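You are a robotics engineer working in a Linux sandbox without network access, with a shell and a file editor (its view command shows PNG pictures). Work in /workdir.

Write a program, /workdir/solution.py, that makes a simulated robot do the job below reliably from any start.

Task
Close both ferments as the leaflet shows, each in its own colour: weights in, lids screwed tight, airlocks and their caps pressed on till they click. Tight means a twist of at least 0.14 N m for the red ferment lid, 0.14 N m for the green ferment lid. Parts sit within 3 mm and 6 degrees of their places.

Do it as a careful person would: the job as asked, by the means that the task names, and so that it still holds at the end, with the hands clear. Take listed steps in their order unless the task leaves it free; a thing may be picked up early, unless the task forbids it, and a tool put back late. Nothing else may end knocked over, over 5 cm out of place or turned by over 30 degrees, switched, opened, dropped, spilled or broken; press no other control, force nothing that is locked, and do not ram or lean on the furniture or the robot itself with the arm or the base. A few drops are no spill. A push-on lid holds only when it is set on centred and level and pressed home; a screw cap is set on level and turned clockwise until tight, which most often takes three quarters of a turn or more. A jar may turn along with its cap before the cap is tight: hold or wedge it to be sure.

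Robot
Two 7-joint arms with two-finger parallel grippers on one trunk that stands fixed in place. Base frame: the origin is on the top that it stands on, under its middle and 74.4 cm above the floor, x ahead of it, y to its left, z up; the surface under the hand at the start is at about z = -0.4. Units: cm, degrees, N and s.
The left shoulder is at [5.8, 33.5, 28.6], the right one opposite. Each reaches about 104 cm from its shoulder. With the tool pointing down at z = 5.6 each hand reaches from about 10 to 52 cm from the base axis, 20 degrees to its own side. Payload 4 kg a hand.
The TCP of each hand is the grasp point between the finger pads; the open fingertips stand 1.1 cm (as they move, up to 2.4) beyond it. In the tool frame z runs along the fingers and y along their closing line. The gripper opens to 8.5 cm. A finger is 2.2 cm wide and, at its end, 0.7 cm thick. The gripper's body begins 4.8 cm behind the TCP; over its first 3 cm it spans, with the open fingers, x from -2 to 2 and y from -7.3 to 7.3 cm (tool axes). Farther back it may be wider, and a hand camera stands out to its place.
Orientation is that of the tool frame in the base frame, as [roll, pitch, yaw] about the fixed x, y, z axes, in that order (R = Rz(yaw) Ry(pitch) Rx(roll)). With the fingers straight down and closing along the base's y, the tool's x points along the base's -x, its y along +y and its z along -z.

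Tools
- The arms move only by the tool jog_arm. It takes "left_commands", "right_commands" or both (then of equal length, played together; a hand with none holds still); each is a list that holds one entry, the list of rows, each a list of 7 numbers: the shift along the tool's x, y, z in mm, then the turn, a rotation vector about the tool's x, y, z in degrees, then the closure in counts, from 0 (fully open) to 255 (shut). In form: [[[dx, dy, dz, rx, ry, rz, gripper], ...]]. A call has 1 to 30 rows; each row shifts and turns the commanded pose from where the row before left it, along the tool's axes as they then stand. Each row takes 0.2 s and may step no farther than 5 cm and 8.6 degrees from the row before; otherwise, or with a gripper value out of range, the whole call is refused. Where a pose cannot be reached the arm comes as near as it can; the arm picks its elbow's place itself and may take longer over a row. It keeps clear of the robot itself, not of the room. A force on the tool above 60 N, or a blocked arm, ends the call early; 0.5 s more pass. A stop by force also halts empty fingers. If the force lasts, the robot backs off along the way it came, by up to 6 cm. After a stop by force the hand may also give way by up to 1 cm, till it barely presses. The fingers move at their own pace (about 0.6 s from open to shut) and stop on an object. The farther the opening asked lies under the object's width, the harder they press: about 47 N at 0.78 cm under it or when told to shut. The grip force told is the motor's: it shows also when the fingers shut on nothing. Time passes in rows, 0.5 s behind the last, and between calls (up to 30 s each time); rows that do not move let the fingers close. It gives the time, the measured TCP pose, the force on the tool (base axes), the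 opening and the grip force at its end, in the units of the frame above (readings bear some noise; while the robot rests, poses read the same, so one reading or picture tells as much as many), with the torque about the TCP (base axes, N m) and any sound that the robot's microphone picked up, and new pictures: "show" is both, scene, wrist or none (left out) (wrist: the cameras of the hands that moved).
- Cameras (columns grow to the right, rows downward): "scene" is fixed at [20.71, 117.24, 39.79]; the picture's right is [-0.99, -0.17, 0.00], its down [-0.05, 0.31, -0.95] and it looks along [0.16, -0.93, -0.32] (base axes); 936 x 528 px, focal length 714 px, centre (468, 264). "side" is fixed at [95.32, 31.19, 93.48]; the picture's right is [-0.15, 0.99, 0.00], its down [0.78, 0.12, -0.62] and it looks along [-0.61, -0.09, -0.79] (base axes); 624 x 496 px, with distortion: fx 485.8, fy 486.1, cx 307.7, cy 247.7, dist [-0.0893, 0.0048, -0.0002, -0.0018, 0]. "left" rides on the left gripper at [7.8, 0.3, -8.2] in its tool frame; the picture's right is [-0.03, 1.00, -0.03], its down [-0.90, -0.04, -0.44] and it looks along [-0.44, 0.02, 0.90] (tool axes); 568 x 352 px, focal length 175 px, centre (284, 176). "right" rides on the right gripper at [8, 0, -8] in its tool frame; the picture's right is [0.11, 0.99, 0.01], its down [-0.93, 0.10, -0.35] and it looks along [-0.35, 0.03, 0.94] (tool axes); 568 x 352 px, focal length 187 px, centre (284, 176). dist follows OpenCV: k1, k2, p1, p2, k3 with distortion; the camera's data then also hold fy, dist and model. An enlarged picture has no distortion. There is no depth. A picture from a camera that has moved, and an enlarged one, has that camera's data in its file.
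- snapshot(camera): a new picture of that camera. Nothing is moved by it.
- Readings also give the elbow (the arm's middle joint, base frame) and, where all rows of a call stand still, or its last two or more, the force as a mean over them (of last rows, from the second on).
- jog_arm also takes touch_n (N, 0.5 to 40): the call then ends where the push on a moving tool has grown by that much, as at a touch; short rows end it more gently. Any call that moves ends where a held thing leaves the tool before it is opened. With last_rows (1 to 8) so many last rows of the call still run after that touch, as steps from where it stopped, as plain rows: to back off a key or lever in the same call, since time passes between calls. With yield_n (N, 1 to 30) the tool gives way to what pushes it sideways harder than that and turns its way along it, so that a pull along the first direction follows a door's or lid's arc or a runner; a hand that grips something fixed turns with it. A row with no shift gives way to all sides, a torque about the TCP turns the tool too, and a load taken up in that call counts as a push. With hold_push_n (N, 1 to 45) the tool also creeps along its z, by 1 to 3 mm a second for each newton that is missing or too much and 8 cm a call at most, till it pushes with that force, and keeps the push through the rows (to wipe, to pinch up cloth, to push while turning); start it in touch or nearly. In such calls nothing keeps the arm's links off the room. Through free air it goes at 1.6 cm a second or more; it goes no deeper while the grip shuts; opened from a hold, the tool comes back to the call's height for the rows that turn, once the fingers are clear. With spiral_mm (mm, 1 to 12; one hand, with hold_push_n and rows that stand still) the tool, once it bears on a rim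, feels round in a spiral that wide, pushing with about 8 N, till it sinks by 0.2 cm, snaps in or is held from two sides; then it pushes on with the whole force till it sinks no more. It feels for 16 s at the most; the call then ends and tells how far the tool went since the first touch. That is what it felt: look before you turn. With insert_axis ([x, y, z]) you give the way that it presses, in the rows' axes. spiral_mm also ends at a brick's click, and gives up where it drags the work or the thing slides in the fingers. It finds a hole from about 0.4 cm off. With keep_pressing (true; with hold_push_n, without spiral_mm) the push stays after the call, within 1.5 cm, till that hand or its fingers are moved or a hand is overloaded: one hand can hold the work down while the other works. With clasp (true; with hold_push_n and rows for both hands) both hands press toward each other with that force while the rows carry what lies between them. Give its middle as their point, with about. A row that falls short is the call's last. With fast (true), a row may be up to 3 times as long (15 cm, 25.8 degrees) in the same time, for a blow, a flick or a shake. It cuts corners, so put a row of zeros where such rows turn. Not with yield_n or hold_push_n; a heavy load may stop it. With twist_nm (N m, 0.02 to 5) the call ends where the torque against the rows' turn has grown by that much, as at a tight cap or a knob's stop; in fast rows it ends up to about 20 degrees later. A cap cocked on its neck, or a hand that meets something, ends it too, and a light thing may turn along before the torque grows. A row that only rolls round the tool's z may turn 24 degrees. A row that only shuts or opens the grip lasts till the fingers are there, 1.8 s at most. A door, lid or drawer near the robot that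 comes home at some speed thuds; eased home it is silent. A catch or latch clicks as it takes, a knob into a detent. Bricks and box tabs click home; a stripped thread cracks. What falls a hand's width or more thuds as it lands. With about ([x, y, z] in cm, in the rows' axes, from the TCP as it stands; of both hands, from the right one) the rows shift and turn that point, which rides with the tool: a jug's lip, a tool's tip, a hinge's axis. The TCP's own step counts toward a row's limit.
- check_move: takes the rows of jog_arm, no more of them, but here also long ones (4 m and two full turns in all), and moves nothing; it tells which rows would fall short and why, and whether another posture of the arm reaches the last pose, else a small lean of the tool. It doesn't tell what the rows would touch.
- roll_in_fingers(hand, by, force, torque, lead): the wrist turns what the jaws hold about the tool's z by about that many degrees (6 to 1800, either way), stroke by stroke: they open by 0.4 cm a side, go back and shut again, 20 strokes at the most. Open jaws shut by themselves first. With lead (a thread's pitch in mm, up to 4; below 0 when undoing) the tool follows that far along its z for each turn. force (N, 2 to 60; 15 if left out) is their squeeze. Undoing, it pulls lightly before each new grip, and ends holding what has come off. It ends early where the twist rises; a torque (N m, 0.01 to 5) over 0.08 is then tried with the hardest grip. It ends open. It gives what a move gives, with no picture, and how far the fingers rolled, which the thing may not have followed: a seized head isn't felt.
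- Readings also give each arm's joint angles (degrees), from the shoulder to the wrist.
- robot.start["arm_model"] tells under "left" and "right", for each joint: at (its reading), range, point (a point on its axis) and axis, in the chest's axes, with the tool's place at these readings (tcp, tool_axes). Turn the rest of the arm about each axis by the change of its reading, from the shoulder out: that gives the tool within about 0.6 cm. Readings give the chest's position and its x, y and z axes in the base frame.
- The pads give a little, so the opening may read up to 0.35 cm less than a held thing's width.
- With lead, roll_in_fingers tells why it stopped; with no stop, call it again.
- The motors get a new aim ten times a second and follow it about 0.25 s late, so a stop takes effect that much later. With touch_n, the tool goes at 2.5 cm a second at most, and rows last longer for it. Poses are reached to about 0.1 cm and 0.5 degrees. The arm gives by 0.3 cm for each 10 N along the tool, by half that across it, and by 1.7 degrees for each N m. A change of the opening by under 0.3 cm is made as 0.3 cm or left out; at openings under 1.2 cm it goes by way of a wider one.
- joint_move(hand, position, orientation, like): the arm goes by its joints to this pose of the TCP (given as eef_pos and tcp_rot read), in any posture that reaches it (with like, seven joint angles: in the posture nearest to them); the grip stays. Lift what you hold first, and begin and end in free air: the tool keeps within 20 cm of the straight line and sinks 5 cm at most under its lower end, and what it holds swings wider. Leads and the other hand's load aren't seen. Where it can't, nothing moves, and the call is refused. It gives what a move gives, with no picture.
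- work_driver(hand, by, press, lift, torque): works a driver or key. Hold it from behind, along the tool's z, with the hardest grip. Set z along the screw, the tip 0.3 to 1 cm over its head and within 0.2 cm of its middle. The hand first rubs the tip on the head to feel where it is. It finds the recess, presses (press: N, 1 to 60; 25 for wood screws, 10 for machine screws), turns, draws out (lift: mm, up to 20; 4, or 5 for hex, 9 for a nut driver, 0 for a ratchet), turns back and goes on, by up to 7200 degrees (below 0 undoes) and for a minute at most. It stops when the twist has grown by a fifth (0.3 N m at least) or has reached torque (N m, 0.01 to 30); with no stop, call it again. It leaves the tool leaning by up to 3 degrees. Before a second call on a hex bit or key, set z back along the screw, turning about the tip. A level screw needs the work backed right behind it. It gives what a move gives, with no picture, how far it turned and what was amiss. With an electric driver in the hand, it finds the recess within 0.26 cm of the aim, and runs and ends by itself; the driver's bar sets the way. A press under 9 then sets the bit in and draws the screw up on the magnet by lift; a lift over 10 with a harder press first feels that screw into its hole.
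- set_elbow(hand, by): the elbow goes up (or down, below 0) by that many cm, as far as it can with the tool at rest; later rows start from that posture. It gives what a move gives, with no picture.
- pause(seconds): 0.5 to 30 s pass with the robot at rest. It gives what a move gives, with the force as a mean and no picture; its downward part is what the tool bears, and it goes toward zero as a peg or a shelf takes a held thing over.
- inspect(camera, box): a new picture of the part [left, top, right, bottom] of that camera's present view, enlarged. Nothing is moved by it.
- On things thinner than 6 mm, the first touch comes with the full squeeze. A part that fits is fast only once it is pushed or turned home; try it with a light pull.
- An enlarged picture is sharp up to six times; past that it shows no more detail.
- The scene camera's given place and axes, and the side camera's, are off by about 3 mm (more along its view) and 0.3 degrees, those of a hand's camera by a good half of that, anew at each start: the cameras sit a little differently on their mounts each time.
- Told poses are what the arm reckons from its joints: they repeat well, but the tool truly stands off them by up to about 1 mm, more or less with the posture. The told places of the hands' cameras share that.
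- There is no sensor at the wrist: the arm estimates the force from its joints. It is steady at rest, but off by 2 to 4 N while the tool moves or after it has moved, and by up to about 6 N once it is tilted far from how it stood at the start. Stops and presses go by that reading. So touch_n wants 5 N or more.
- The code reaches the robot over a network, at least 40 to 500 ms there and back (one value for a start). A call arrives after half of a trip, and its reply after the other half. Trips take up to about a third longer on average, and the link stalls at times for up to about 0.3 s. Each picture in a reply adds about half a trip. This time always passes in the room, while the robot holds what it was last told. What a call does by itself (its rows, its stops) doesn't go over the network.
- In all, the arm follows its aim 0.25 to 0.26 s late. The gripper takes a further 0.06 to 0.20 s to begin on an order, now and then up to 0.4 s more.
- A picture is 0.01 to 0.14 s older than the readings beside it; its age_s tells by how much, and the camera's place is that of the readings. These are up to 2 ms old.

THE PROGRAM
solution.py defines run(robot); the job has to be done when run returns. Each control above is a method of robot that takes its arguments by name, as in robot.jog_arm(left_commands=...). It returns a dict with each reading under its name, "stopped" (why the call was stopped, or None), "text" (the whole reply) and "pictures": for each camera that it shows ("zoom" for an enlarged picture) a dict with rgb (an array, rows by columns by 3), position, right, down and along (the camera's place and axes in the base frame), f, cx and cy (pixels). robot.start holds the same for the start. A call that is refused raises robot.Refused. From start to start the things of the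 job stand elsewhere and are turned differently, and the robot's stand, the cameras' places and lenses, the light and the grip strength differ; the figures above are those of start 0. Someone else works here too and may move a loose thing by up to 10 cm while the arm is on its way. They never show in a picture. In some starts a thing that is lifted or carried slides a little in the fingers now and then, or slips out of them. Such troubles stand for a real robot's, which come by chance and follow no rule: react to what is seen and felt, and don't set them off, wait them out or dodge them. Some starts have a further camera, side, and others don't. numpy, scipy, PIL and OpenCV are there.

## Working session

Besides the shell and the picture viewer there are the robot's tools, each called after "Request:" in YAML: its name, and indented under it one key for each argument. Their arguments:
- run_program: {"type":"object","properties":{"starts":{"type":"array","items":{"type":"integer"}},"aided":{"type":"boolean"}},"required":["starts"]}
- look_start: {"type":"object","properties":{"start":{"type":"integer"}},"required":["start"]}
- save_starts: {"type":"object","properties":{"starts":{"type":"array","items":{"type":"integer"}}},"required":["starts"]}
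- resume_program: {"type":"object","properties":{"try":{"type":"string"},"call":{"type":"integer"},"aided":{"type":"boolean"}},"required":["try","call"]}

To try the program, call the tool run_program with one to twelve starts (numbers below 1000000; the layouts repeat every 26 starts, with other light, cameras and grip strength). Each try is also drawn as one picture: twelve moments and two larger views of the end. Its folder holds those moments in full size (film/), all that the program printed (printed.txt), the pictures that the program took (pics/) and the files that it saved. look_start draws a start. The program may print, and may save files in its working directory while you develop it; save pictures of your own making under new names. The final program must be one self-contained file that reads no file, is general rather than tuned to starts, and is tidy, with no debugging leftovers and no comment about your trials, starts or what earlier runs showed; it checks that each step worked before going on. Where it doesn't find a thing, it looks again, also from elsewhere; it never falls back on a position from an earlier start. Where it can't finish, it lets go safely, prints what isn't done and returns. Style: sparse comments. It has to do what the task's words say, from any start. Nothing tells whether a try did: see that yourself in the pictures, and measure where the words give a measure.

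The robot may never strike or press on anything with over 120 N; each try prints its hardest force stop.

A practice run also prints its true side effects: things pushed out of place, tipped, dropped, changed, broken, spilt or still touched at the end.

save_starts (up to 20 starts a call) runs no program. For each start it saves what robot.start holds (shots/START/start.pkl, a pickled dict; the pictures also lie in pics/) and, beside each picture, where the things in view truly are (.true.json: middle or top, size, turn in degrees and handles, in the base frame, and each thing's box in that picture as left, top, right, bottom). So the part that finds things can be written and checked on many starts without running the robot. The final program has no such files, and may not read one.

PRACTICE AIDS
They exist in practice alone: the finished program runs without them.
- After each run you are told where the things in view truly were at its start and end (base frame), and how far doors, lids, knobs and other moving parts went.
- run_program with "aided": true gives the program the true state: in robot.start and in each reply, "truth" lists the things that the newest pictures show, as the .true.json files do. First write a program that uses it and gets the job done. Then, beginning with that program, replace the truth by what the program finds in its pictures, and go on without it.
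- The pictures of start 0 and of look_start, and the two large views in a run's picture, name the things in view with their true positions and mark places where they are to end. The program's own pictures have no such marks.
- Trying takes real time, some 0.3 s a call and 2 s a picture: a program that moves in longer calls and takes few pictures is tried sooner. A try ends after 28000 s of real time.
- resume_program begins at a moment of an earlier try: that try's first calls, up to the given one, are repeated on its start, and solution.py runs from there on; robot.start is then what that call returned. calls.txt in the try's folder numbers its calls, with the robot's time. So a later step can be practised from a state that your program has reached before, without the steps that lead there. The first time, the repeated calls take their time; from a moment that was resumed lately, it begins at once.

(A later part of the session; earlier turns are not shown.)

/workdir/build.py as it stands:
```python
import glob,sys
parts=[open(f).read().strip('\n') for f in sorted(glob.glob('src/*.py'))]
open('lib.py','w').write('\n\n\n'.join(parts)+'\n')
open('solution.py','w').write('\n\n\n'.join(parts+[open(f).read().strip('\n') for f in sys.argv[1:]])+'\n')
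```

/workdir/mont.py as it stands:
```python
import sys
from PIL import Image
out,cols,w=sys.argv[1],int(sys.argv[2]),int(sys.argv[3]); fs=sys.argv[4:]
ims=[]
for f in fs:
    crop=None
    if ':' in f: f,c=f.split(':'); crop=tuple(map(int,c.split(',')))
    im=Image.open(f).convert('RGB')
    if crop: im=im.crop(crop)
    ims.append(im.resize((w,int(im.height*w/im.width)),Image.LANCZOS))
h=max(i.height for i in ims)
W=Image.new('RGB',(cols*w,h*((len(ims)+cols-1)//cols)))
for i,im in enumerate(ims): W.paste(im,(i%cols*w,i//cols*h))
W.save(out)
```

View /workdir/tmp/a.png

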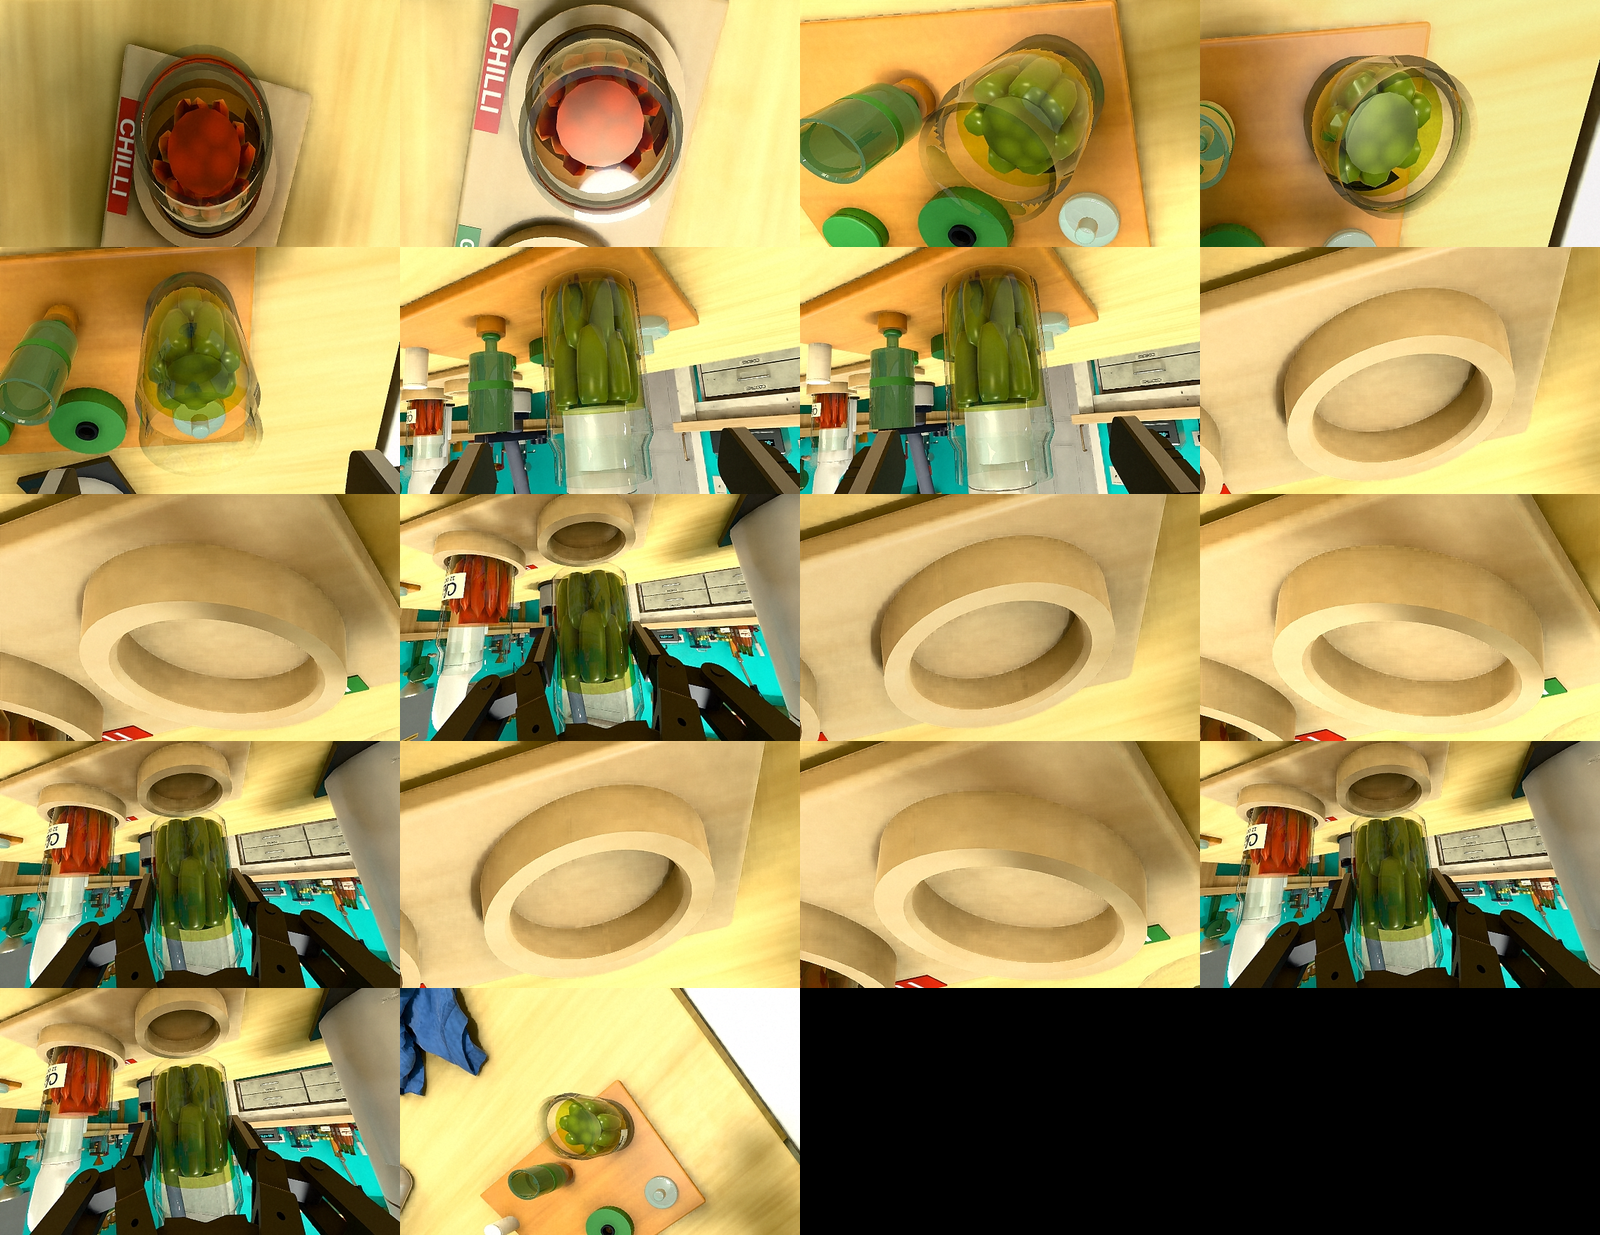

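```bash
cd /workdir; md5sum solution.py; for n in 141 144 149 155 157 160 169 171 173 180 182 184 192; do echo -n "$n "; cat runs/063_start334/pics/${n}_zoom.json | tr -d ' \n' | cut -c1-170; echo; done; cat src/10_chain.py | sed -n '/^OPEN/,$p' | head -60; grep -n "def tool_blocks" -B12 -A22 solution.py | head -70
```

```text
958792936597bb6474a5a5dfa25a713b  solution.py
141 {"position":[35.93,-53.51,22.45],"right":[-0.3211,-0.9469,0.0178],"down":[-0.7505,0.2658,0.6052],"along":[-0.5777,0.181,-0.796],"f":518.4,"cx":253.2,"cy":173.1,"age_s":0.

144 {"position":[37.56,-63.08,9.27],"right":[-0.7301,-0.6802,0.0655],"down":[-0.1076,0.209,0.972],"along":[-0.6749,0.7026,-0.2258],"f":438.1,"cx":250.5,"cy":158.6,"age_s":0.0

149 {"position":[37.06,-62.64,8.87],"right":[-0.7292,-0.6811,0.0651],"down":[-0.1095,0.2101,0.9716],"along":[-0.6754,0.7014,-0.2278],"f":421.8,"cx":253.0,"cy":148.6,"age_s":0

155 {"position":[36.65,-22.1,17.09],"right":[-0.5506,-0.8328,0.0575],"down":[-0.1636,0.1751,0.9708],"along":[-0.8186,0.5252,-0.2328],"f":872.9,"cx":59.3,"cy":618.1,"age_s":0.

157 {"position":[26.58,-30.66,12.09],"right":[-0.5507,-0.8321,0.0665],"down":[-0.1562,0.1809,0.9711],"along":[-0.82,0.5244,-0.2296],"f":768.0,"cx":601.2,"cy":478.0,"age_s":0.

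160 {"position":[26.65,-22.17,9.35],"right":[-0.5505,-0.833,0.0561],"down":[-0.1607,0.1716,0.9719],"along":[-0.8192,0.5261,-0.2284],"f":212.2,"cx":253.4,"cy":140.7,"age_s":0.

169 {"position":[36.77,-22.45,17.23],"right":[-0.5542,-0.8302,0.061],"down":[-0.1923,0.199,0.961],"along":[-0.8098,0.5209,-0.2698],"f":912.5,"cx":62.0,"cy":594.3,"age_s":0.08

171 {"position":[26.7,-30.77,12.18],"right":[-0.5566,-0.8283,0.064],"down":[-0.1831,0.1974,0.9631],"along":[-0.8104,0.5243,-0.2616],"f":796.7,"cx":595.0,"cy":464.5,"age_s":0.

173 {"position":[26.78,-22.33,9.74],"right":[-0.557,-0.8283,0.0602],"down":[-0.1911,0.1984,0.9613],"along":[-0.8082,0.524,-0.2689],"f":212.2,"cx":252.2,"cy":140.7,"age_s":0.0

180 {"position":[36.85,-22.48,17.25],"right":[-0.5564,-0.8282,0.0671],"down":[-0.1887,0.2045,0.9605],"along":[-0.8092,0.5217,-0.2701],"f":912.5,"cx":62.0,"cy":599.4,"age_s":0

182 {"position":[26.8,-30.86,12.21],"right":[-0.5512,-0.8324,0.0579],"down":[-0.1965,0.1969,0.9605],"along":[-0.8109,0.518,-0.2722],"f":807.9,"cx":599.4,"cy":457.1,"age_s":0.

184 {"position":[26.86,-22.43,9.74],"right":[-0.5533,-0.8307,0.0616],"down":[-0.1937,0.2002,0.9604],"along":[-0.8101,0.5195,-0.2717],"f":212.2,"cx":252.2,"cy":140.7,"age_s":0

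192 {"position":[26.8,-22.45,10.49],"right":[-0.5518,-0.8313,0.0665],"down":[-0.1932,0.205,0.9595],"along":[-0.8112,0.5167,-0.2738],"f":212.2,"cx":252.2,"cy":140.7,"age_s":0.

OPEN = 8.5


def fingertips(opening):
    return grid([0], [-opening / 2, opening / 2], [reach(opening)])


def reach(width):
    """How far the fingertips stand beyond the TCP at this opening."""
    return np.sqrt(5.715 ** 2 - (width / 2 - 0.6) ** 2) - 3.315


def tool_blocks(width):
    """The gripper and wrist as convex clouds of points in the tool frame, the two pads first."""
    inner, tip = width / 2, reach(width)
    pad = np.vstack([grid([-1.1, 0, 1.1], [inner, inner + 0.72], tip - np.array([0.35, 1.2, 2.4, 3.7])),
                     grid([-0.8, 0, 0.8], [inner, inner + 0.72], [tip])])
    back = grid([-0.75, 0.75], [inner + 0.7, inner + 1.35], tip - np.array([0.7, 2.0, 3.7]))
    knuckle = np.vstack([grid([-1.9, 0, 1.9], [inner + 0.1, inner + 1.4], [tip - 3.9, tip - 5.2]),
                         grid([-1.4, 1.4], [inner + 3.2], [tip - 4.6, tip - 5.8])])
    link = np.vstack([knuckle[-4:], grid([-1.4, 1.4], [6.3 + 0.15 * inner], [-6.2 - 0.6 * inner, -9]),
                      grid([-1.9, 1.9], [inner + 0.1], [tip - 4.6]), grid([-1.9, 1.9], [1.0], [-8])])
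    blocks = [block * [1, side, 1] for block in (pad, back, knuckle, link) for side in (1, -1)]
    blocks.append(np.vstack([grid([-1.7, 0, 1.7], [-2, 0, 2], [-4.8]), grid([-1.7, 1.7], [-4.2, 4.2], [-8])]))
    blocks.append(np.vstack([circle(4.0, z, 10) for z in (-10, -13, -19, -23)]))
    blocks.append(np.vstack([circle(5.0, z, 10) for z in (-27, -31, -35)]))
    blocks.append(grid([6.4, 9.9], [-1.9, 1.9], [-8.0, -11.5]))
    blocks.append(grid([-5.8], [-1.9, 1.9], [-8.1, -11.9]))
    blocks.append(circle(8.2, -14.5, 14))
    return blocks
240-OPEN = 8.5
241-
242-
243-def fingertips(opening):
244-    return grid([0], [-opening / 2, opening / 2], [reach(opening)])
245-
246-
247-def reach(width):
248-    """How far the fingertips stand beyond the TCP at this opening."""
249-    return np.sqrt(5.715 ** 2 - (width / 2 - 0.6) ** 2) - 3.315
250-
251-
252:def tool_blocks(width):
253-    """The gripper and wrist as convex clouds of points in the tool frame, the two pads first."""
254-    inner, tip = width / 2, reach(width)
255-    pad = np.vstack([grid([-1.1, 0, 1.1], [inner, inner + 0.72], tip - np.array([0.35, 1.2, 2.4, 3.7])),
256-                     grid([-0.8, 0, 0.8], [inner, inner + 0.72], [tip])])
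257-    back = grid([-0.75, 0.75], [inner + 0.7, inner + 1.35], tip - np.array([0.7, 2.0, 3.7]))
258-    knuckle = np.vstack([grid([-1.9, 0, 1.9], [inner + 0.1, inner + 1.4], [tip - 3.9, tip - 5.2]),
259-                         grid([-1.4, 1.4], [inner + 3.2], [tip - 4.6, tip - 5.8])])
260-    link = np.vstack([knuckle[-4:], grid([-1.4, 1.4], [6.3 + 0.15 * inner], [-6.2 - 0.6 * inner, -9]),
261-                      grid([-1.9, 1.9], [inner + 0.1], [tip - 4.6]), grid([-1.9, 1.9], [1.0], [-8])])
262-    blocks = [block * [1, side, 1] for block in (pad, back, knuckle, link) for side in (1, -1)]
263-    blocks.append(np.vstack([grid([-1.7, 0, 1.7], [-2, 0, 2], [-4.8]), grid([-1.7, 1.7], [-4.2, 4.2], [-8])]))
264-    blocks.append(np.vstack([circle(4.0, z, 10) for z in (-10, -13, -19, -23)]))
265-    blocks.append(np.vstack([circle(5.0, z, 10) for z in (-27, -31, -35)]))
266-    blocks.append(grid([6.4, 9.9], [-1.9, 1.9], [-8.0, -11.5]))
267-    blocks.append(grid([-5.8], [-1.9, 1.9], [-8.1, -11.9]))
268-    blocks.append(circle(8.2, -14.5, 14))
269-    return blocks
270-
271-
272-# ---------------------------------------------------------------- the parts' shapes
273-
274-class Round:
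```

```bash
cd /workdir && python3 build.py && cp -r src src_v11 && cp solution.py tmp/solution_v11.py && md5sum solution.py && grep -c "open(\|pickle\|truth" solution.py
```

```text
958792936597bb6474a5a5dfa25a713b  solution.py
0
```

Request:
run_program:
  starts: [335,336,337,338,339,340,341,342,343]

```text
start 335: the program ran to its end; ended at 1404 s after 693 calls; force stops 0; side effects: none; picture: runs/066_start335/film.png
truly, at the start (base frame, cm): ferment stand middle [18.6, 17.7, 0.8], turned -71.0 degrees; chilli jar middle [19.8, 52.1, 6.1], turned 6.0 degrees; pickle weight middle [8.4, 52.6, 1.8], turned -167.0 degrees; airlock bell middle [12.5, 58.6, 2.3], turned 33.0 degrees; gherkin jar middle [37.4, -14.5, 6.1], turned -83.0 degrees; pickle weight middle [28.5, -16.9, 1.8], turned -77.0 degrees; airlock bell middle [40.8, -4.6, 1.1], turned 128.0 degrees; red ferment lid middle [10.4, 65.9, 1.4], turned 170.0 degrees; red airlock middle [20.1, 65.9, 2.0], turned -17.0 degrees; red airlock cap middle [15.9, 74.7, 1.0], turned -21.0 degrees; green ferment lid middle [26.4, -8.2, 1.4], turned -77.0 degrees; green airlock middle [35.4, -6.1, 4.6], turned -77.0 degrees; green airlock cap middle [23.3, 0.3, 1.0], turned 62.0 degrees; chilli board middle [13.2, 62.0, 0.4], turned -74.0 degrees; gherkin board middle [30.9, -7.6, 0.4], turned -77.0 degrees; blue t-shirt middle [60.2, 3.4, 2.5], its own corners (two of the hem, then the upper outer ends) [[54.9, -1.8, -0.7], [57.1, 5.6, 0.6], [67.8, 5.4, -0.7], [52.0, 4.5, -0.7]], the middle of its top edge [64.2, 12.4, -0.6], 20% lying open
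truly, at the end (base frame, cm): ferment stand middle [18.7, 17.7, 0.8], turned -71.0 degrees; chilli jar middle [17.0, 23.1, 6.4], turned -88.0 degrees; pickle weight middle [17.0, 23.1, 9.9], turned 98.0 degrees; airlock bell middle [16.9, 23.2, 16.8], turned -3.0 degrees; gherkin jar middle [20.6, 12.7, 6.4], turned -91.0 degrees; pickle weight middle [20.6, 12.7, 9.9], turned -131.0 degrees; airlock bell middle [20.5, 12.8, 16.8], turned 110.0 degrees; red ferment lid middle [17.0, 23.1, 11.9], turned -126.0 degrees; red airlock middle [17.0, 23.1, 15.9], turned 4.0 degrees; red airlock cap middle [17.0, 23.1, 20.0], turned 148.0 degrees; green ferment lid middle [20.6, 12.7, 11.9], turned 157.0 degrees; green airlock middle [20.6, 12.7, 15.9], turned -87.0 degrees; green airlock cap middle [20.6, 12.7, 20.0], turned 49.0 degrees; little honey jar middle [18.0, -70.3, 2.6], turned -69.0 degrees; mint tea caddy middle [28.1, -67.4, 2.7], turned -87.0 degrees; ferment leaflet middle [39.6, 70.5, 12.4], turned -77.0 degrees
Setback: the fingers did not close on the green ferment's cap.
Both ferments are closed.

start 336: the program ran to its end; ended at 1187 s after 710 calls; force stops 0; side effects: none; picture: runs/066_start336/film.png
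truly, at the start (base frame, cm): ferment stand middle [22.3, -6.8, 1.2], turned -88.0 degrees; chilli jar middle [33.2, 13.8, 2.5], turned -171.0 degrees; pickle weight middle [20.8, 23.2, 2.2], turned 55.0 degrees; airlock bell middle [33.0, 34.9, 0.6], turned -76.0 degrees; gherkin jar middle [37.5, -43.5, 6.5], turned -89.0 degrees; pickle weight middle [28.4, -44.9, 2.2], turned -83.0 degrees; airlock bell middle [42.6, -27.9, 0.6], turned -86.0 degrees; red ferment lid middle [27.2, 43.6, 1.8], turned -147.0 degrees; red airlock middle [12.8, 21.9, 1.3], turned 118.0 degrees; red airlock cap middle [16.4, 44.3, 1.4], turned 53.0 degrees; green ferment lid middle [27.2, -36.0, 1.8], turned -83.0 degrees; green airlock middle [36.3, -34.8, 5.0], turned -83.0 degrees; green airlock cap middle [27.0, -26.7, 1.4], turned -20.0 degrees; butter muslin middle [55.5, 4.3, 2.8], its own corners [[42.2, 2.9, 3.5], [53.6, -4.2, 0.0], [59.5, -6.4, 1.7], [55.1, 4.9, 6.1]], 28% lying open; ferment leaflet middle [54.3, 41.0, 12.8], turned -81.0 degrees; blue t-shirt middle [66.3, -29.5, 2.7], its own corners (two of the hem, then the upper outer ends) [[73.4, -25.4, -0.3], [68.1, -26.2, -0.3], [58.3, -24.2, -0.3], [73.2, -35.3, -0.3]], the middle of its top edge [58.9, -31.4, -0.1], 20% lying open
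truly, at the end (base frame, cm): ferment stand middle [22.4, -6.8, 1.2], turned -89.0 degrees; chilli jar middle [22.7, -1.2, 6.8], turned 44.0 degrees; pickle weight middle [22.7, -1.3, 10.3], turned 65.0 degrees; airlock bell middle [22.6, -1.2, 17.2], turned 45.0 degrees; gherkin jar middle [22.8, -12.3, 6.8], turned -40.0 degrees; pickle weight middle [22.8, -12.4, 10.3], turned -63.0 degrees; airlock bell middle [22.7, -12.3, 17.2], turned -1.0 degrees; red ferment lid middle [22.7, -1.2, 12.3], turned 26.0 degrees; red airlock middle [22.7, -1.2, 16.4], turned 81.0 degrees; red airlock cap middle [22.7, -1.2, 20.4], turned 25.0 degrees; green ferment lid middle [22.8, -12.3, 12.3], turned -56.0 degrees; green airlock middle [22.8, -12.3, 16.4], turned -20.0 degrees; green airlock cap middle [22.8, -12.3, 20.4], turned -37.0 degrees; little jam jar middle [11.5, -85.9, 3.0], turned -75.0 degrees; address label middle [34.9, -87.9, 7.1], turned -83.0 degrees; fruit leather box middle [20.9, -87.5, 1.8], turned -35.0 degrees
Both ferments are closed.

start 337: the program ran to its end; ended at 1141 s after 639 calls; force stops 0; side effects: none; picture: runs/066_start337/film.png
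truly, at the start (base frame, cm): ferment stand middle [22.1, -4.3, 1.2], turned -71.0 degrees; chilli jar middle [29.5, 17.8, 6.5], turned 34.0 degrees; pickle weight middle [19.5, 19.8, 2.1], turned 93.0 degrees; airlock bell middle [26.6, 41.2, 2.6], turned 142.0 degrees; gherkin jar middle [29.0, -49.6, 6.5], turned -94.0 degrees; pickle weight middle [19.8, -50.2, 2.1], turned -88.0 degrees; airlock bell middle [28.9, -31.8, 2.6], turned -124.0 degrees; red ferment lid middle [32.3, 27.0, 1.7], turned -88.0 degrees; red airlock middle [31.1, 35.9, 2.3], turned -58.0 degrees; red airlock cap middle [24.7, 38.3, 1.4], turned 33.0 degrees; green ferment lid middle [19.5, -41.2, 1.7], turned -88.0 degrees; green airlock middle [28.7, -40.9, 5.0], turned -88.0 degrees; green airlock cap middle [21.4, -29.7, 1.4], turned 129.0 degrees; ferment leaflet middle [51.9, 34.1, 12.8], turned -91.0 degrees; butter muslin middle [53.6, -5.8, 2.7], its own corners [[42.8, 2.0, 3.4], [46.6, -10.9, -0.1], [49.5, -16.5, 1.5], [53.7, -5.1, 6.1]], 28% lying open; enamel tray middle [50.4, -7.9, 0.8], turned -115.0 degrees
truly, at the end (base frame, cm): ferment stand middle [22.1, -4.3, 1.2], turned -71.0 degrees; chilli jar middle [20.7, 1.1, 6.8], turned 44.0 degrees; pickle weight middle [20.7, 1.3, 10.2], turned 90.0 degrees; airlock bell middle [20.6, 1.2, 17.1], turned 83.0 degrees; gherkin jar middle [24.3, -9.5, 6.8], turned -24.0 degrees; pickle weight middle [24.3, -9.6, 10.2], turned -65.0 degrees; airlock bell middle [24.3, -9.5, 17.1], turned -96.0 degrees; red ferment lid middle [20.7, 1.1, 12.2], turned 129.0 degrees; red airlock middle [20.7, 1.1, 16.3], turned 78.0 degrees; red airlock cap middle [20.7, 1.1, 20.3], turned -83.0 degrees; green ferment lid middle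 [24.3, -9.5, 12.2], turned -166.0 degrees; green airlock middle [24.3, -9.5, 16.3], turned -56.0 degrees; green airlock cap middle [24.3, -9.5, 20.3], turned 104.0 degrees; address label middle [20.0, -91.7, 7.0], turned -90.0 degrees; label feeder middle [22.6, -91.7, 3.3], turned -90.0 degrees; fruit leather box middle [7.5, -85.7, 1.3], turned -86.0 degrees
Both ferments are closed.

start 338: the program ran to its end; ended at 1140 s after 689 calls; force stops 0; side effects: none; picture: runs/066_start338/film.png
truly, at the start (base frame, cm): ferment stand middle [23.6, 6.3, 1.3], turned -124.0 degrees; chilli jar middle [38.1, 38.5, 6.6], turned -90.0 degrees; pickle weight middle [24.2, 36.6, 2.2], turned 21.0 degrees; airlock bell middle [38.5, 56.6, 2.7], turned 11.0 degrees; gherkin jar middle [27.5, -31.2, 6.6], turned -105.0 degrees; pickle weight middle [18.3, -30.1, 2.2], turned -99.0 degrees; airlock bell middle [31.2, -11.5, 2.7], turned 69.0 degrees; red ferment lid middle [24.5, 46.0, 1.6], turned -45.0 degrees; red airlock middle [39.4, 47.1, 5.1], turned -99.0 degrees; red airlock cap middle [30.6, 61.4, 1.1], turned 35.0 degrees; green ferment lid middle [19.7, -21.2, 1.8], turned -99.0 degrees; green airlock middle [44.6, -19.3, 1.2], turned -6.0 degrees; green airlock cap middle [16.4, -9.7, 1.1], turned -6.0 degrees; ferment leaflet middle [65.9, 44.7, 12.9], turned -104.0 degrees; chilli board middle [34.7, 47.3, 0.8], turned -99.0 degrees; butter muslin middle [59.4, 12.0, 2.8], its own corners [[46.6, 15.9, 3.5], [54.4, 4.8, 0.1], [59.1, 0.4, 1.7], [59.3, 12.6, 6.2]], 28% lying open
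truly, at the end (base frame, cm): ferment stand middle [23.7, 6.2, 1.3], turned -124.0 degrees; chilli jar middle [27.2, 10.8, 6.9], turned 171.0 degrees; pickle weight middle [27.1, 10.8, 10.3], turned -109.0 degrees; airlock bell middle [27.2, 10.8, 17.3], turned -70.0 degrees; gherkin jar middle [20.9, 1.5, 6.9], turned -110.0 degrees; pickle weight middle [20.8, 1.5, 10.3], turned -104.0 degrees; airlock bell middle [20.9, 1.6, 17.3], turned 63.0 degrees; red ferment lid middle [27.2, 10.8, 12.4], turned 157.0 degrees; red airlock middle [27.2, 10.8, 16.4], turned -162.0 degrees; red airlock cap middle [27.2, 10.8, 20.4], turned -85.0 degrees; green ferment lid middle [20.9, 1.5, 12.4], turned 122.0 degrees; green airlock middle [20.9, 1.5, 16.4], turned 17.0 degrees; green airlock cap middle [20.9, 1.5, 20.4], turned -19.0 degrees; address label middle [12.7, -73.2, 7.1], turned -99.0 degrees; label feeder middle [15.3, -73.6, 3.4], turned -99.0 degrees; mint tea caddy middle [-0.9, -76.7, 3.1], turned -109.0 degrees
Both ferments are closed.

start 339: the program ran to its end; ended at 1002 s after 693 calls; force stops 0; side effects: none; picture: runs/066_start339/film.png
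truly, at the start (base frame, cm): ferment stand middle [23.5, -12.5, 0.9], turned -52.0 degrees; chilli jar middle [22.1, 26.4, 6.2], turned -110.0 degrees; pickle weight middle [18.3, 15.3, 1.5], turned -21.0 degrees; airlock bell middle [21.1, 41.5, 2.4], turned 153.0 degrees; gherkin jar middle [38.2, -52.2, 6.2], turned -91.0 degrees; pickle weight middle [29.1, -53.3, 1.9], turned -85.0 degrees; airlock bell middle [38.3, -33.2, 2.4], turned 21.0 degrees; red ferment lid middle [12.8, 24.1, 1.2], turned -98.0 degrees; red airlock middle [33.2, 31.5, 0.9], turned -2.0 degrees; red airlock cap middle [17.4, 42.0, 0.9], turned 32.0 degrees; green ferment lid middle [28.3, -44.3, 1.5], turned -85.0 degrees; green airlock middle [41.1, -42.0, 2.1], turned -33.0 degrees; green airlock cap middle [31.5, -33.7, 1.1], turned -122.0 degrees; ferment leaflet middle [47.4, 37.1, 12.5], turned -83.0 degrees; butter muslin middle [57.3, 1.3, 2.5], its own corners [[44.8, 5.8, 3.2], [52.0, -5.5, -0.3], [56.4, -10.2, 1.3], [57.4, 1.9, 6.0]], 28% lying open; enamel tray middle [54.9, -1.6, 0.5], turned -99.0 degrees
truly, at the end (base frame, cm): ferment stand middle [23.6, -12.5, 0.9], turned -53.0 degrees; chilli jar middle [20.5, -7.7, 6.5], turned -111.0 degrees; pickle weight middle [20.6, -7.5, 10.0], turned -42.0 degrees; airlock bell middle [20.5, -7.6, 16.9], turned 114.0 degrees; gherkin jar middle [27.1, -16.7, 6.5], turned -19.0 degrees; pickle weight middle [26.9, -16.6, 10.0], turned -43.0 degrees; airlock bell middle [27.1, -16.7, 16.9], turned 62.0 degrees; red ferment lid middle [20.5, -7.7, 12.0], turned 97.0 degrees; red airlock middle [20.5, -7.7, 16.0], turned 8.0 degrees; red airlock cap middle [20.5, -7.7, 20.1], turned -123.0 degrees; green ferment lid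 middle [27.1, -16.7, 12.0], turned 164.0 degrees; green airlock middle [27.1, -16.7, 16.0], turned -125.0 degrees; green airlock cap middle [27.1, -16.7, 20.1], turned -116.0 degrees; little jam jar middle [12.7, -90.7, 2.7], turned -74.0 degrees; address label middle [36.2, -92.3, 6.8], turned -82.0 degrees; fruit leather box middle [25.2, -90.9, 1.0], turned -61.0 degrees
Setback: the green ferment's lid has moved.
Setback: the green ferment's airlock is not where it was.
Both ferments are closed.

start 340: the program ran to its end; ended at 1220 s after 676 calls; force stops 0; side effects: none; picture: runs/066_start340/film.png
truly, at the start (base frame, cm): ferment stand middle [25.5, -14.4, 1.6], turned -66.0 degrees; chilli jar middle [37.8, 20.2, 6.9], turned 7.0 degrees; pickle weight middle [22.1, 18.3, 2.6], turned -180.0 degrees; airlock bell middle [39.4, 33.5, 3.1], turned -89.0 degrees; gherkin jar middle [30.4, -53.2, 6.9], turned -100.0 degrees; pickle weight middle [21.2, -52.9, 2.6], turned -94.0 degrees; airlock bell middle [29.8, -35.0, 3.1], turned 131.0 degrees; red ferment lid middle [26.5, 28.2, 2.2], turned 0.0 degrees; red airlock middle [37.4, 28.5, 2.8], turned -50.0 degrees; red airlock cap middle [28.1, 38.1, 1.8], turned -37.0 degrees; green ferment lid middle [21.8, -43.9, 2.2], turned -94.0 degrees; green airlock middle [37.5, -45.7, 1.7], turned -82.0 degrees; green airlock cap middle [24.1, -36.3, 1.8], turned 42.0 degrees; ferment leaflet middle [58.5, 24.8, 13.2], turned -86.0 degrees; gherkin board middle [26.3, -44.7, 1.2], turned -94.0 degrees; chilli board middle [30.7, 25.7, 1.2], turned -94.0 degrees
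truly, at the end (base frame, cm): ferment stand middle [25.5, -14.4, 1.6], turned -66.0 degrees; chilli jar middle [23.4, -9.2, 7.2], turned -52.0 degrees; pickle weight middle [23.4, -9.0, 10.7], turned -178.0 degrees; airlock bell middle [23.5, -9.1, 17.6], turned -155.0 degrees; gherkin jar middle [28.0, -19.3, 7.2], turned -25.0 degrees; pickle weight middle [28.0, -19.2, 10.7], turned -49.0 degrees; airlock bell middle [27.9, -19.3, 17.6], turned 144.0 degrees; red ferment lid middle [23.4, -9.2, 12.7], turned -89.0 degrees; red airlock middle [23.4, -9.2, 16.7], turned 67.0 degrees; red airlock cap middle [23.4, -9.2, 20.8], turned -108.0 degrees; green ferment lid middle [28.0, -19.3, 12.7], turned -153.0 degrees; green airlock middle [28.0, -19.3, 16.7], turned 89.0 degrees; green airlock cap middle [28.0, -19.3, 20.8], turned 81.0 degrees; address label middle [19.5, -96.4, 7.5], turned -94.0 degrees; label feeder middle [22.1, -96.5, 3.7], turned -94.0 degrees
Both ferments are closed.

start 341: the program ran to its end; ended at 990 s after 677 calls; force stops 0; side effects: none; picture: runs/066_start341/film.png
truly, at the start (base frame, cm): ferment stand middle [21.4, -13.2, 0.9], turned -130.0 degrees; chilli jar middle [46.2, 16.7, 4.8], turned -104.0 degrees; pickle weight middle [21.2, 20.7, 1.5], turned 63.0 degrees; airlock bell middle [29.1, 20.0, 2.4], turned -171.0 degrees; gherkin jar middle [26.2, -51.0, 6.2], turned -104.0 degrees; pickle weight middle [17.1, -50.0, 1.9], turned -98.0 degrees; airlock bell middle [31.1, -43.5, 2.4], turned 105.0 degrees; red ferment lid middle [41.9, 35.3, 1.5], turned 6.0 degrees; red airlock middle [33.9, 34.9, 2.1], turned -26.0 degrees; red airlock cap middle [24.3, 29.2, 1.1], turned 45.0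 degrees; green ferment lid middle [18.3, -41.1, 1.5], turned -98.0 degrees; green airlock middle [37.1, -32.5, 0.9], turned -133.0 degrees; green airlock cap middle [18.2, -33.2, 1.1], turned -144.0 degrees; blue t-shirt middle [48.8, -42.6, 1.7], its own corners (two of the hem, then the upper outer ends) [[54.3, -33.8, -0.6], [50.8, -37.6, 1.0], [46.2, -30.1, 1.0], [56.3, -51.2, -0.6]], the middle of its top edge [43.9, -35.0, -0.6], 23% lying open; butter muslin middle [52.8, -15.0, 2.4], its own corners [[40.2, -10.8, 3.2], [47.7, -22.0, -0.3], [52.2, -26.5, 1.2], [52.7, -14.4, 5.8]], 28% lying open; enamel tray middle [50.4, -18.0, 0.5], turned -98.0 degrees
truly, at the end (base frame, cm): ferment stand middle [21.5, -13.2, 0.9], turned -130.0 degrees; chilli jar middle [25.6, -9.1, 6.5], turned 104.0 degrees; pickle weight middle [25.6, -9.1, 10.0], turned 12.0 degrees; airlock bell middle [25.6, -9.0, 16.9], turned 177.0 degrees; gherkin jar middle [18.3, -17.7, 6.5], turned -90.0 degrees; pickle weight middle [18.2, -17.5, 10.0], turned -23.0 degrees; airlock bell middle [18.3, -17.8, 16.9], turned 110.0 degrees; red ferment lid middle [25.6, -9.1, 12.0], turned 171.0 degrees; red airlock middle [25.6, -9.1, 16.0], turned 20.0 degrees; red airlock cap middle [25.6, -9.1, 20.1], turned 65.0 degrees; green ferment lid middle [18.3, -17.7, 12.0], turned 122.0 degrees; green airlock middle [18.3, -17.7, 16.0], turned 161.0 degrees; green airlock cap middle [18.3, -17.7, 20.1], turned -50.0 degrees; address label middle [12.0, -93.1, 6.8], turned -98.0 degrees; label feeder middle [14.6, -93.4, 3.0], turned -98.0 degrees; fruit leather box middle [2.4, -87.2, 1.0], turned -110.0 degrees
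Setback: the green ferment's lid slipped out.
Both ferments are closed.

start 342: the program ran to its end; ended at 1915 s after 1150 calls; force stops 0; side effects: none; picture: runs/066_start342/film.png
truly, at the start (base frame, cm): ferment stand middle [23.1, -17.5, 0.8], turned -128.0 degrees; chilli jar middle [39.5, 12.6, 6.1], turned 118.0 degrees; pickle weight middle [25.1, 10.6, 1.8], turned 147.0 degrees; airlock bell middle [36.8, 26.7, 2.3], turned -82.0 degrees; gherkin jar middle [21.5, -61.8, 6.1], turned -112.0 degrees; pickle weight middle [12.6, -59.4, 1.8], turned -106.0 degrees; airlock bell middle [29.9, -47.3, 2.3], turned 45.0 degrees; red ferment lid middle [30.5, 22.5, 1.4], turned -102.0 degrees; red airlock middle [43.5, 31.2, 2.0], turned 68.0 degrees; red airlock cap middle [33.7, 34.9, 0.7], turned 129.0 degrees; green ferment lid middle [15.1, -50.8, 1.4], turned -106.0 degrees; green airlock middle [24.0, -53.4, 4.6], turned -106.0 degrees; green airlock cap middle [16.3, -39.1, 1.0], turned 112.0 degrees; ferment leaflet middle [61.6, 15.3, 12.4], turned -100.0 degrees; butter muslin middle [57.2, -19.9, 2.4], its own corners [[44.1, -17.7, 3.4], [53.2, -27.5, -0.4], [58.2, -31.3, 1.2], [57.0, -19.2, 5.7]], 28% lying open; gherkin board middle [19.3, -52.6, 0.4], turned -106.0 degrees
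truly, at the end (base frame, cm): ferment stand middle [23.2, -17.5, 0.8], turned -128.0 degrees; chilli jar middle [26.8, -13.2, 6.4], turned 107.0 degrees; pickle weight middle [26.7, -13.3, 9.9], turned 122.0 degrees; airlock bell middle [26.8, -13.2, 16.8], turned -130.0 degrees; gherkin jar middle [21.8, -62.0, 6.1], turned 100.0 degrees; pickle weight middle [12.6, -59.5, 1.8], turned -106.0 degrees; airlock bell middle [29.9, -47.4, 2.3], turned 44.0 degrees; red ferment lid middle [26.8, -13.2, 11.9], turned 144.0 degrees; red airlock middle [26.8, -13.2, 16.0], turned 38.0 degrees; red airlock cap middle [26.8, -13.2, 20.0], turned -20.0 degrees; green ferment lid middle [15.1, -50.8, 1.4], turned -106.0 degrees; green airlock middle [24.0, -53.4, 4.6], turned -106.0 degrees; green airlock cap middle [16.2, -39.2, 1.0], turned 112.0 degrees; address label middle [5.9, -98.0, 6.7], turned -102.0 degrees; gherkin board middle [19.3, -52.6, 0.4], turned -106.0 degrees
Setback: the place for the green ferment's jar is not where it was.
Setback: the place for the green ferment's jar is not where it was.
Setback: the place for the green ferment's jar is not where it was.
Setback: the place for the green ferment's jar is not where it was.
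Setback: the place for the green ferment's jar is not where it was.
Setback: the place for the green ferment's jar is not where it was.
Setback: the place for the green ferment's jar is not where it was.
Setback: the place for the green ferment's jar is not where it was.
Not done: green ferment's jar, green ferment's weight, green ferment's lid, green ferment's airlock, green ferment's bell, green ferment's cap.

start 343: the program ran to its end; ended at 1302 s after 737 calls; force stops 0; side effects: none; picture: runs/066_start343/film.png
truly, at the start (base frame, cm): ferment stand middle [29.9, -7.5, 1.5], turned -98.0 degrees; chilli jar middle [29.8, 24.6, 6.8], turned 134.0 degrees; pickle weight middle [15.1, 21.4, 2.4], turned -37.0 degrees; airlock bell middle [24.0, 45.5, 2.9], turned -18.0 degrees; gherkin jar middle [36.8, -44.3, 6.8], turned -89.0 degrees; pickle weight middle [27.7, -45.7, 2.4], turned -83.0 degrees; airlock bell middle [36.6, -27.1, 2.9], turned -110.0 degrees; red ferment lid middle [19.9, 33.3, 2.0], turned -108.0 degrees; red airlock middle [38.8, 31.4, 1.4], turned 156.0 degrees; red airlock cap middle [31.5, 41.0, 1.3], turned -98.0 degrees; green ferment lid middle [26.6, -36.8, 2.0], turned -83.0 degrees; green airlock middle [21.9, -28.0, 2.6], turned -70.0 degrees; green airlock cap middle [32.0, -26.8, 1.7], turned -28.0 degrees; ferment leaflet middle [49.2, 40.1, 13.1], turned -81.0 degrees; enamel tray middle [53.6, 4.3, 1.1], turned -84.0 degrees; butter muslin middle [55.2, 7.8, 3.0], its own corners [[41.9, 8.8, 3.7], [51.8, -0.2, 0.3], [57.3, -3.6, 1.9], [54.9, 8.4, 6.4]], 28% lying open
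truly, at the end (base frame, cm): ferment stand middle [29.9, -7.5, 1.5], turned -98.0 degrees; chilli jar middle [31.0, -1.9, 7.1], turned 87.0 degrees; pickle weight middle [31.0, -1.8, 10.5], turned -71.0 degrees; airlock bell middle [31.0, -1.8, 17.5], turned -46.0 degrees; gherkin jar middle [29.3, -13.0, 7.1], turned -63.0 degrees; pickle weight middle [29.2, -13.0, 10.5], turned -49.0 degrees; airlock bell middle [29.4, -12.9, 17.5], turned -86.0 degrees; red ferment lid middle [31.0, -1.9, 12.6], turned -171.0 degrees; red airlock middle [31.0, -1.9, 16.6], turned 69.0 degrees; red airlock cap middle [31.0, -1.9, 20.6], turned 119.0 degrees; green ferment lid middle [29.3, -13.0, 12.6], turned -143.0 degrees; green airlock middle [29.3, -13.0, 16.6], turned 6.0 degrees; green airlock cap middle [29.3, -13.0, 20.6], turned 9.0 degrees; address label middle [34.0, -88.8, 7.4], turned -83.0 degrees; little jam jar middle [10.6, -86.6, 3.2], turned -75.0 degrees; fruit leather box middle [23.8, -88.0, 1.6], turned -67.0 degrees
Setback: the red ferment's cap has moved.
Both ferments are closed.
```

```bash
cd /workdir; cd runs/066_start342/pics; F=$(ls | grep zoom.png | awk -F_ '$1>=100 && $1<=175' | head -16); echo $F; python3 /workdir/mont.py /workdir/tmp/a.png 4 380 $F
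```

```text
101_zoom.png 103_zoom.png 109_zoom.png 116_zoom.png 119_zoom.png 121_zoom.png 135_zoom.png 137_zoom.png 142_zoom.png 144_zoom.png 146_zoom.png 151_zoom.png 157_zoom.png 159_zoom.png 160_zoom.png 174_zoom.png
```

View /workdir/tmp/a.png

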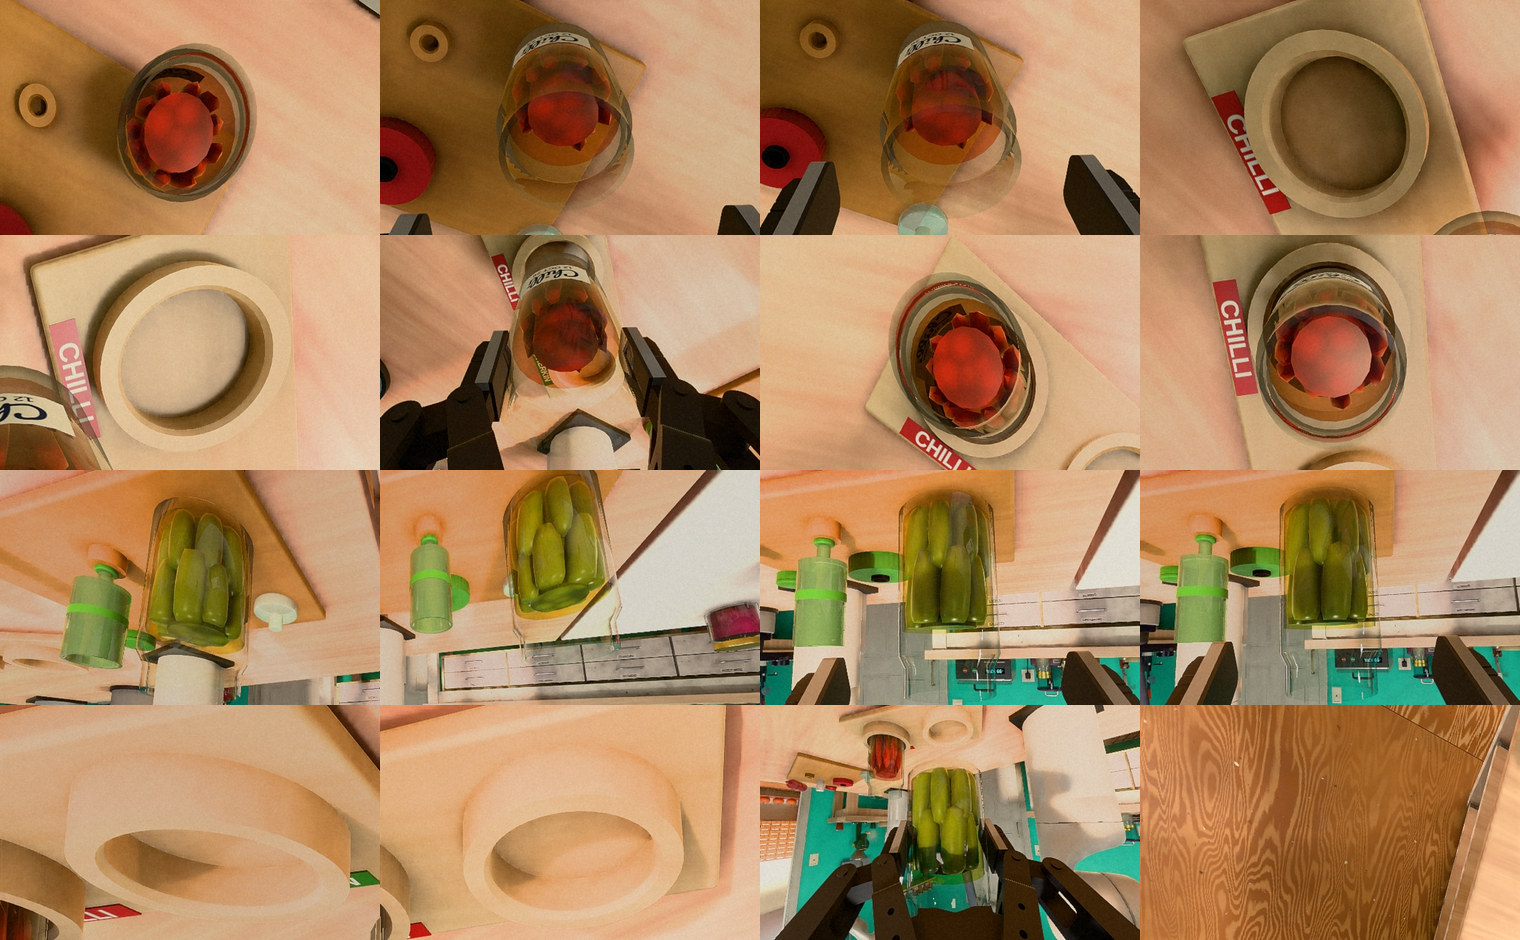

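```bash
cd /workdir && sed -n 1,75p src/20_view.py; cat py
```

```text
# ---------------------------------------------------------------- pictures

def blur(image, sigma):
    return cv2.GaussianBlur(np.asarray(image, np.float32), (0, 0), sigma)


def sample(image, pixels):
    """Interpolate the image at (column, row) pairs; zero outside it."""
    flat = np.asarray(pixels, np.float32).reshape(-1, 2)
    rows = np.zeros((len(flat) // 1024 + 1, 1024, 2), np.float32)
    rows.reshape(-1, 2)[:len(flat)] = flat
    values = cv2.remap(image, rows, None, cv2.INTER_LINEAR)
    return values.reshape(-1, *image.shape[2:])[:len(flat)].reshape(pixels.shape[:-1] + image.shape[2:])


def camera_of(picture):
    axes = np.transpose([picture['right'], picture['down'], picture['along']])
    return Pose(np.array(picture['position']), Rotation.from_matrix(axes).as_matrix())


class View:
    """A picture with its camera."""

    def __init__(self, picture, correction=ORIGIN):
        self.rgb = np.asarray(picture['rgb'])
        self.camera = camera_of(picture) @ correction
        self.eye, self.axes = self.camera.p, self.camera.rot.T
        self.f = picture['f']
        self.centre = np.array([picture['cx'], picture['cy']]) - 0.5
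        self.clear = np.pad(np.ones(np.array(self.rgb.shape[:2]) - 6, np.uint8), 3)
        self._tints = {}

    def project(self, points):
        local = (points - self.eye) @ self.axes.T
        return self.f * local[..., :2] / np.maximum(local[..., 2:], 0.5) + self.centre

    def scale(self, point):
        """Pixels to the cm at that point."""
        return self.f / np.maximum((point - self.eye) @ self.axes[2], 0.5)

    def shows(self, points):
        return sample(self.clear, self.project(points)) > 0

    def hide(self, cloud):
        hull = cv2.convexHull(self.project(cloud).astype(np.int32))
        cv2.fillConvexPoly(self.clear, hull, 0)
        cv2.polylines(self.clear, [hull], True, 0, int(4 + self.f / 60))

    def trace(self, shape, pose):
        """The shape's outline: its points, their pixels, normals and visible lengths in cm."""
        points, steps, facing = shape.outline(pose, self.eye)
        pixels = self.project(points)
        along = (self.project(points + 0.01 * steps) - pixels) * 100
        return points, pixels, unit(along[..., ::-1] * [1, -1]), facing * norm(along) / self.scale(points)

    def tensor(self):
        smooth = blur(self.rgb, 0.8)
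        gx, gy = (cv2.Sobel(smooth, -1, i, 1 - i, scale=1 / 8) for i in (1, 0))
        xx, yy = dot(gx, gx), dot(gy, gy)
        return np.dstack([xx - yy, 2 * dot(gx, gy), xx + yy])

    def grain(self):
        return float(np.median(self.tensor[::4, ::4, 2]))

    def edges(self, pixels, spread):
        """At these pixels, the edge direction as (cos, sin) of the doubled angle, fading where there is no edge,
        and the mask."""
        spread, flat, size = max(spread, 0.7), pixels.reshape(-1, 2), self.clear.shape[::-1]
        low = np.clip([axis.min() - 3 * spread for axis in flat.T], 0, np.subtract(size, 2)).astype(np.int16)
        high = np.clip([axis.max() + 3 * spread for axis in flat.T], low + 2, size).astype(np.int16)
        window = np.s_[low[1]:high[1], low[0]:high[0]]
        tensor = blur(self.tensor[window], spread)
        tensor /= tensor[..., 2:] + 2 * self.grain + 8 / spread
#!/bin/bash
cd /workdir; rm -f tmp/a.png; python3 -c "
import glob
open('lib.py','w').write('\n\n\n'.join(open(f).read().strip('\n') for f in sorted(glob.glob('src/*.py')))+'\n')"
PYTHONPATH=$PYTHONPATH:/workdir exec python3 "$@"
```

Request:
save_starts:
  starts: [342,334]

```text
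shots/342: start.pkl, pics/000_scene.true.json, pics/000_right.true.json, pics/000_left.true.json, pics/000_side.true.json
shots/334: start.pkl, pics/000_scene.true.json, pics/000_right.true.json, pics/000_left.true.json, pics/000_side.true.json
```

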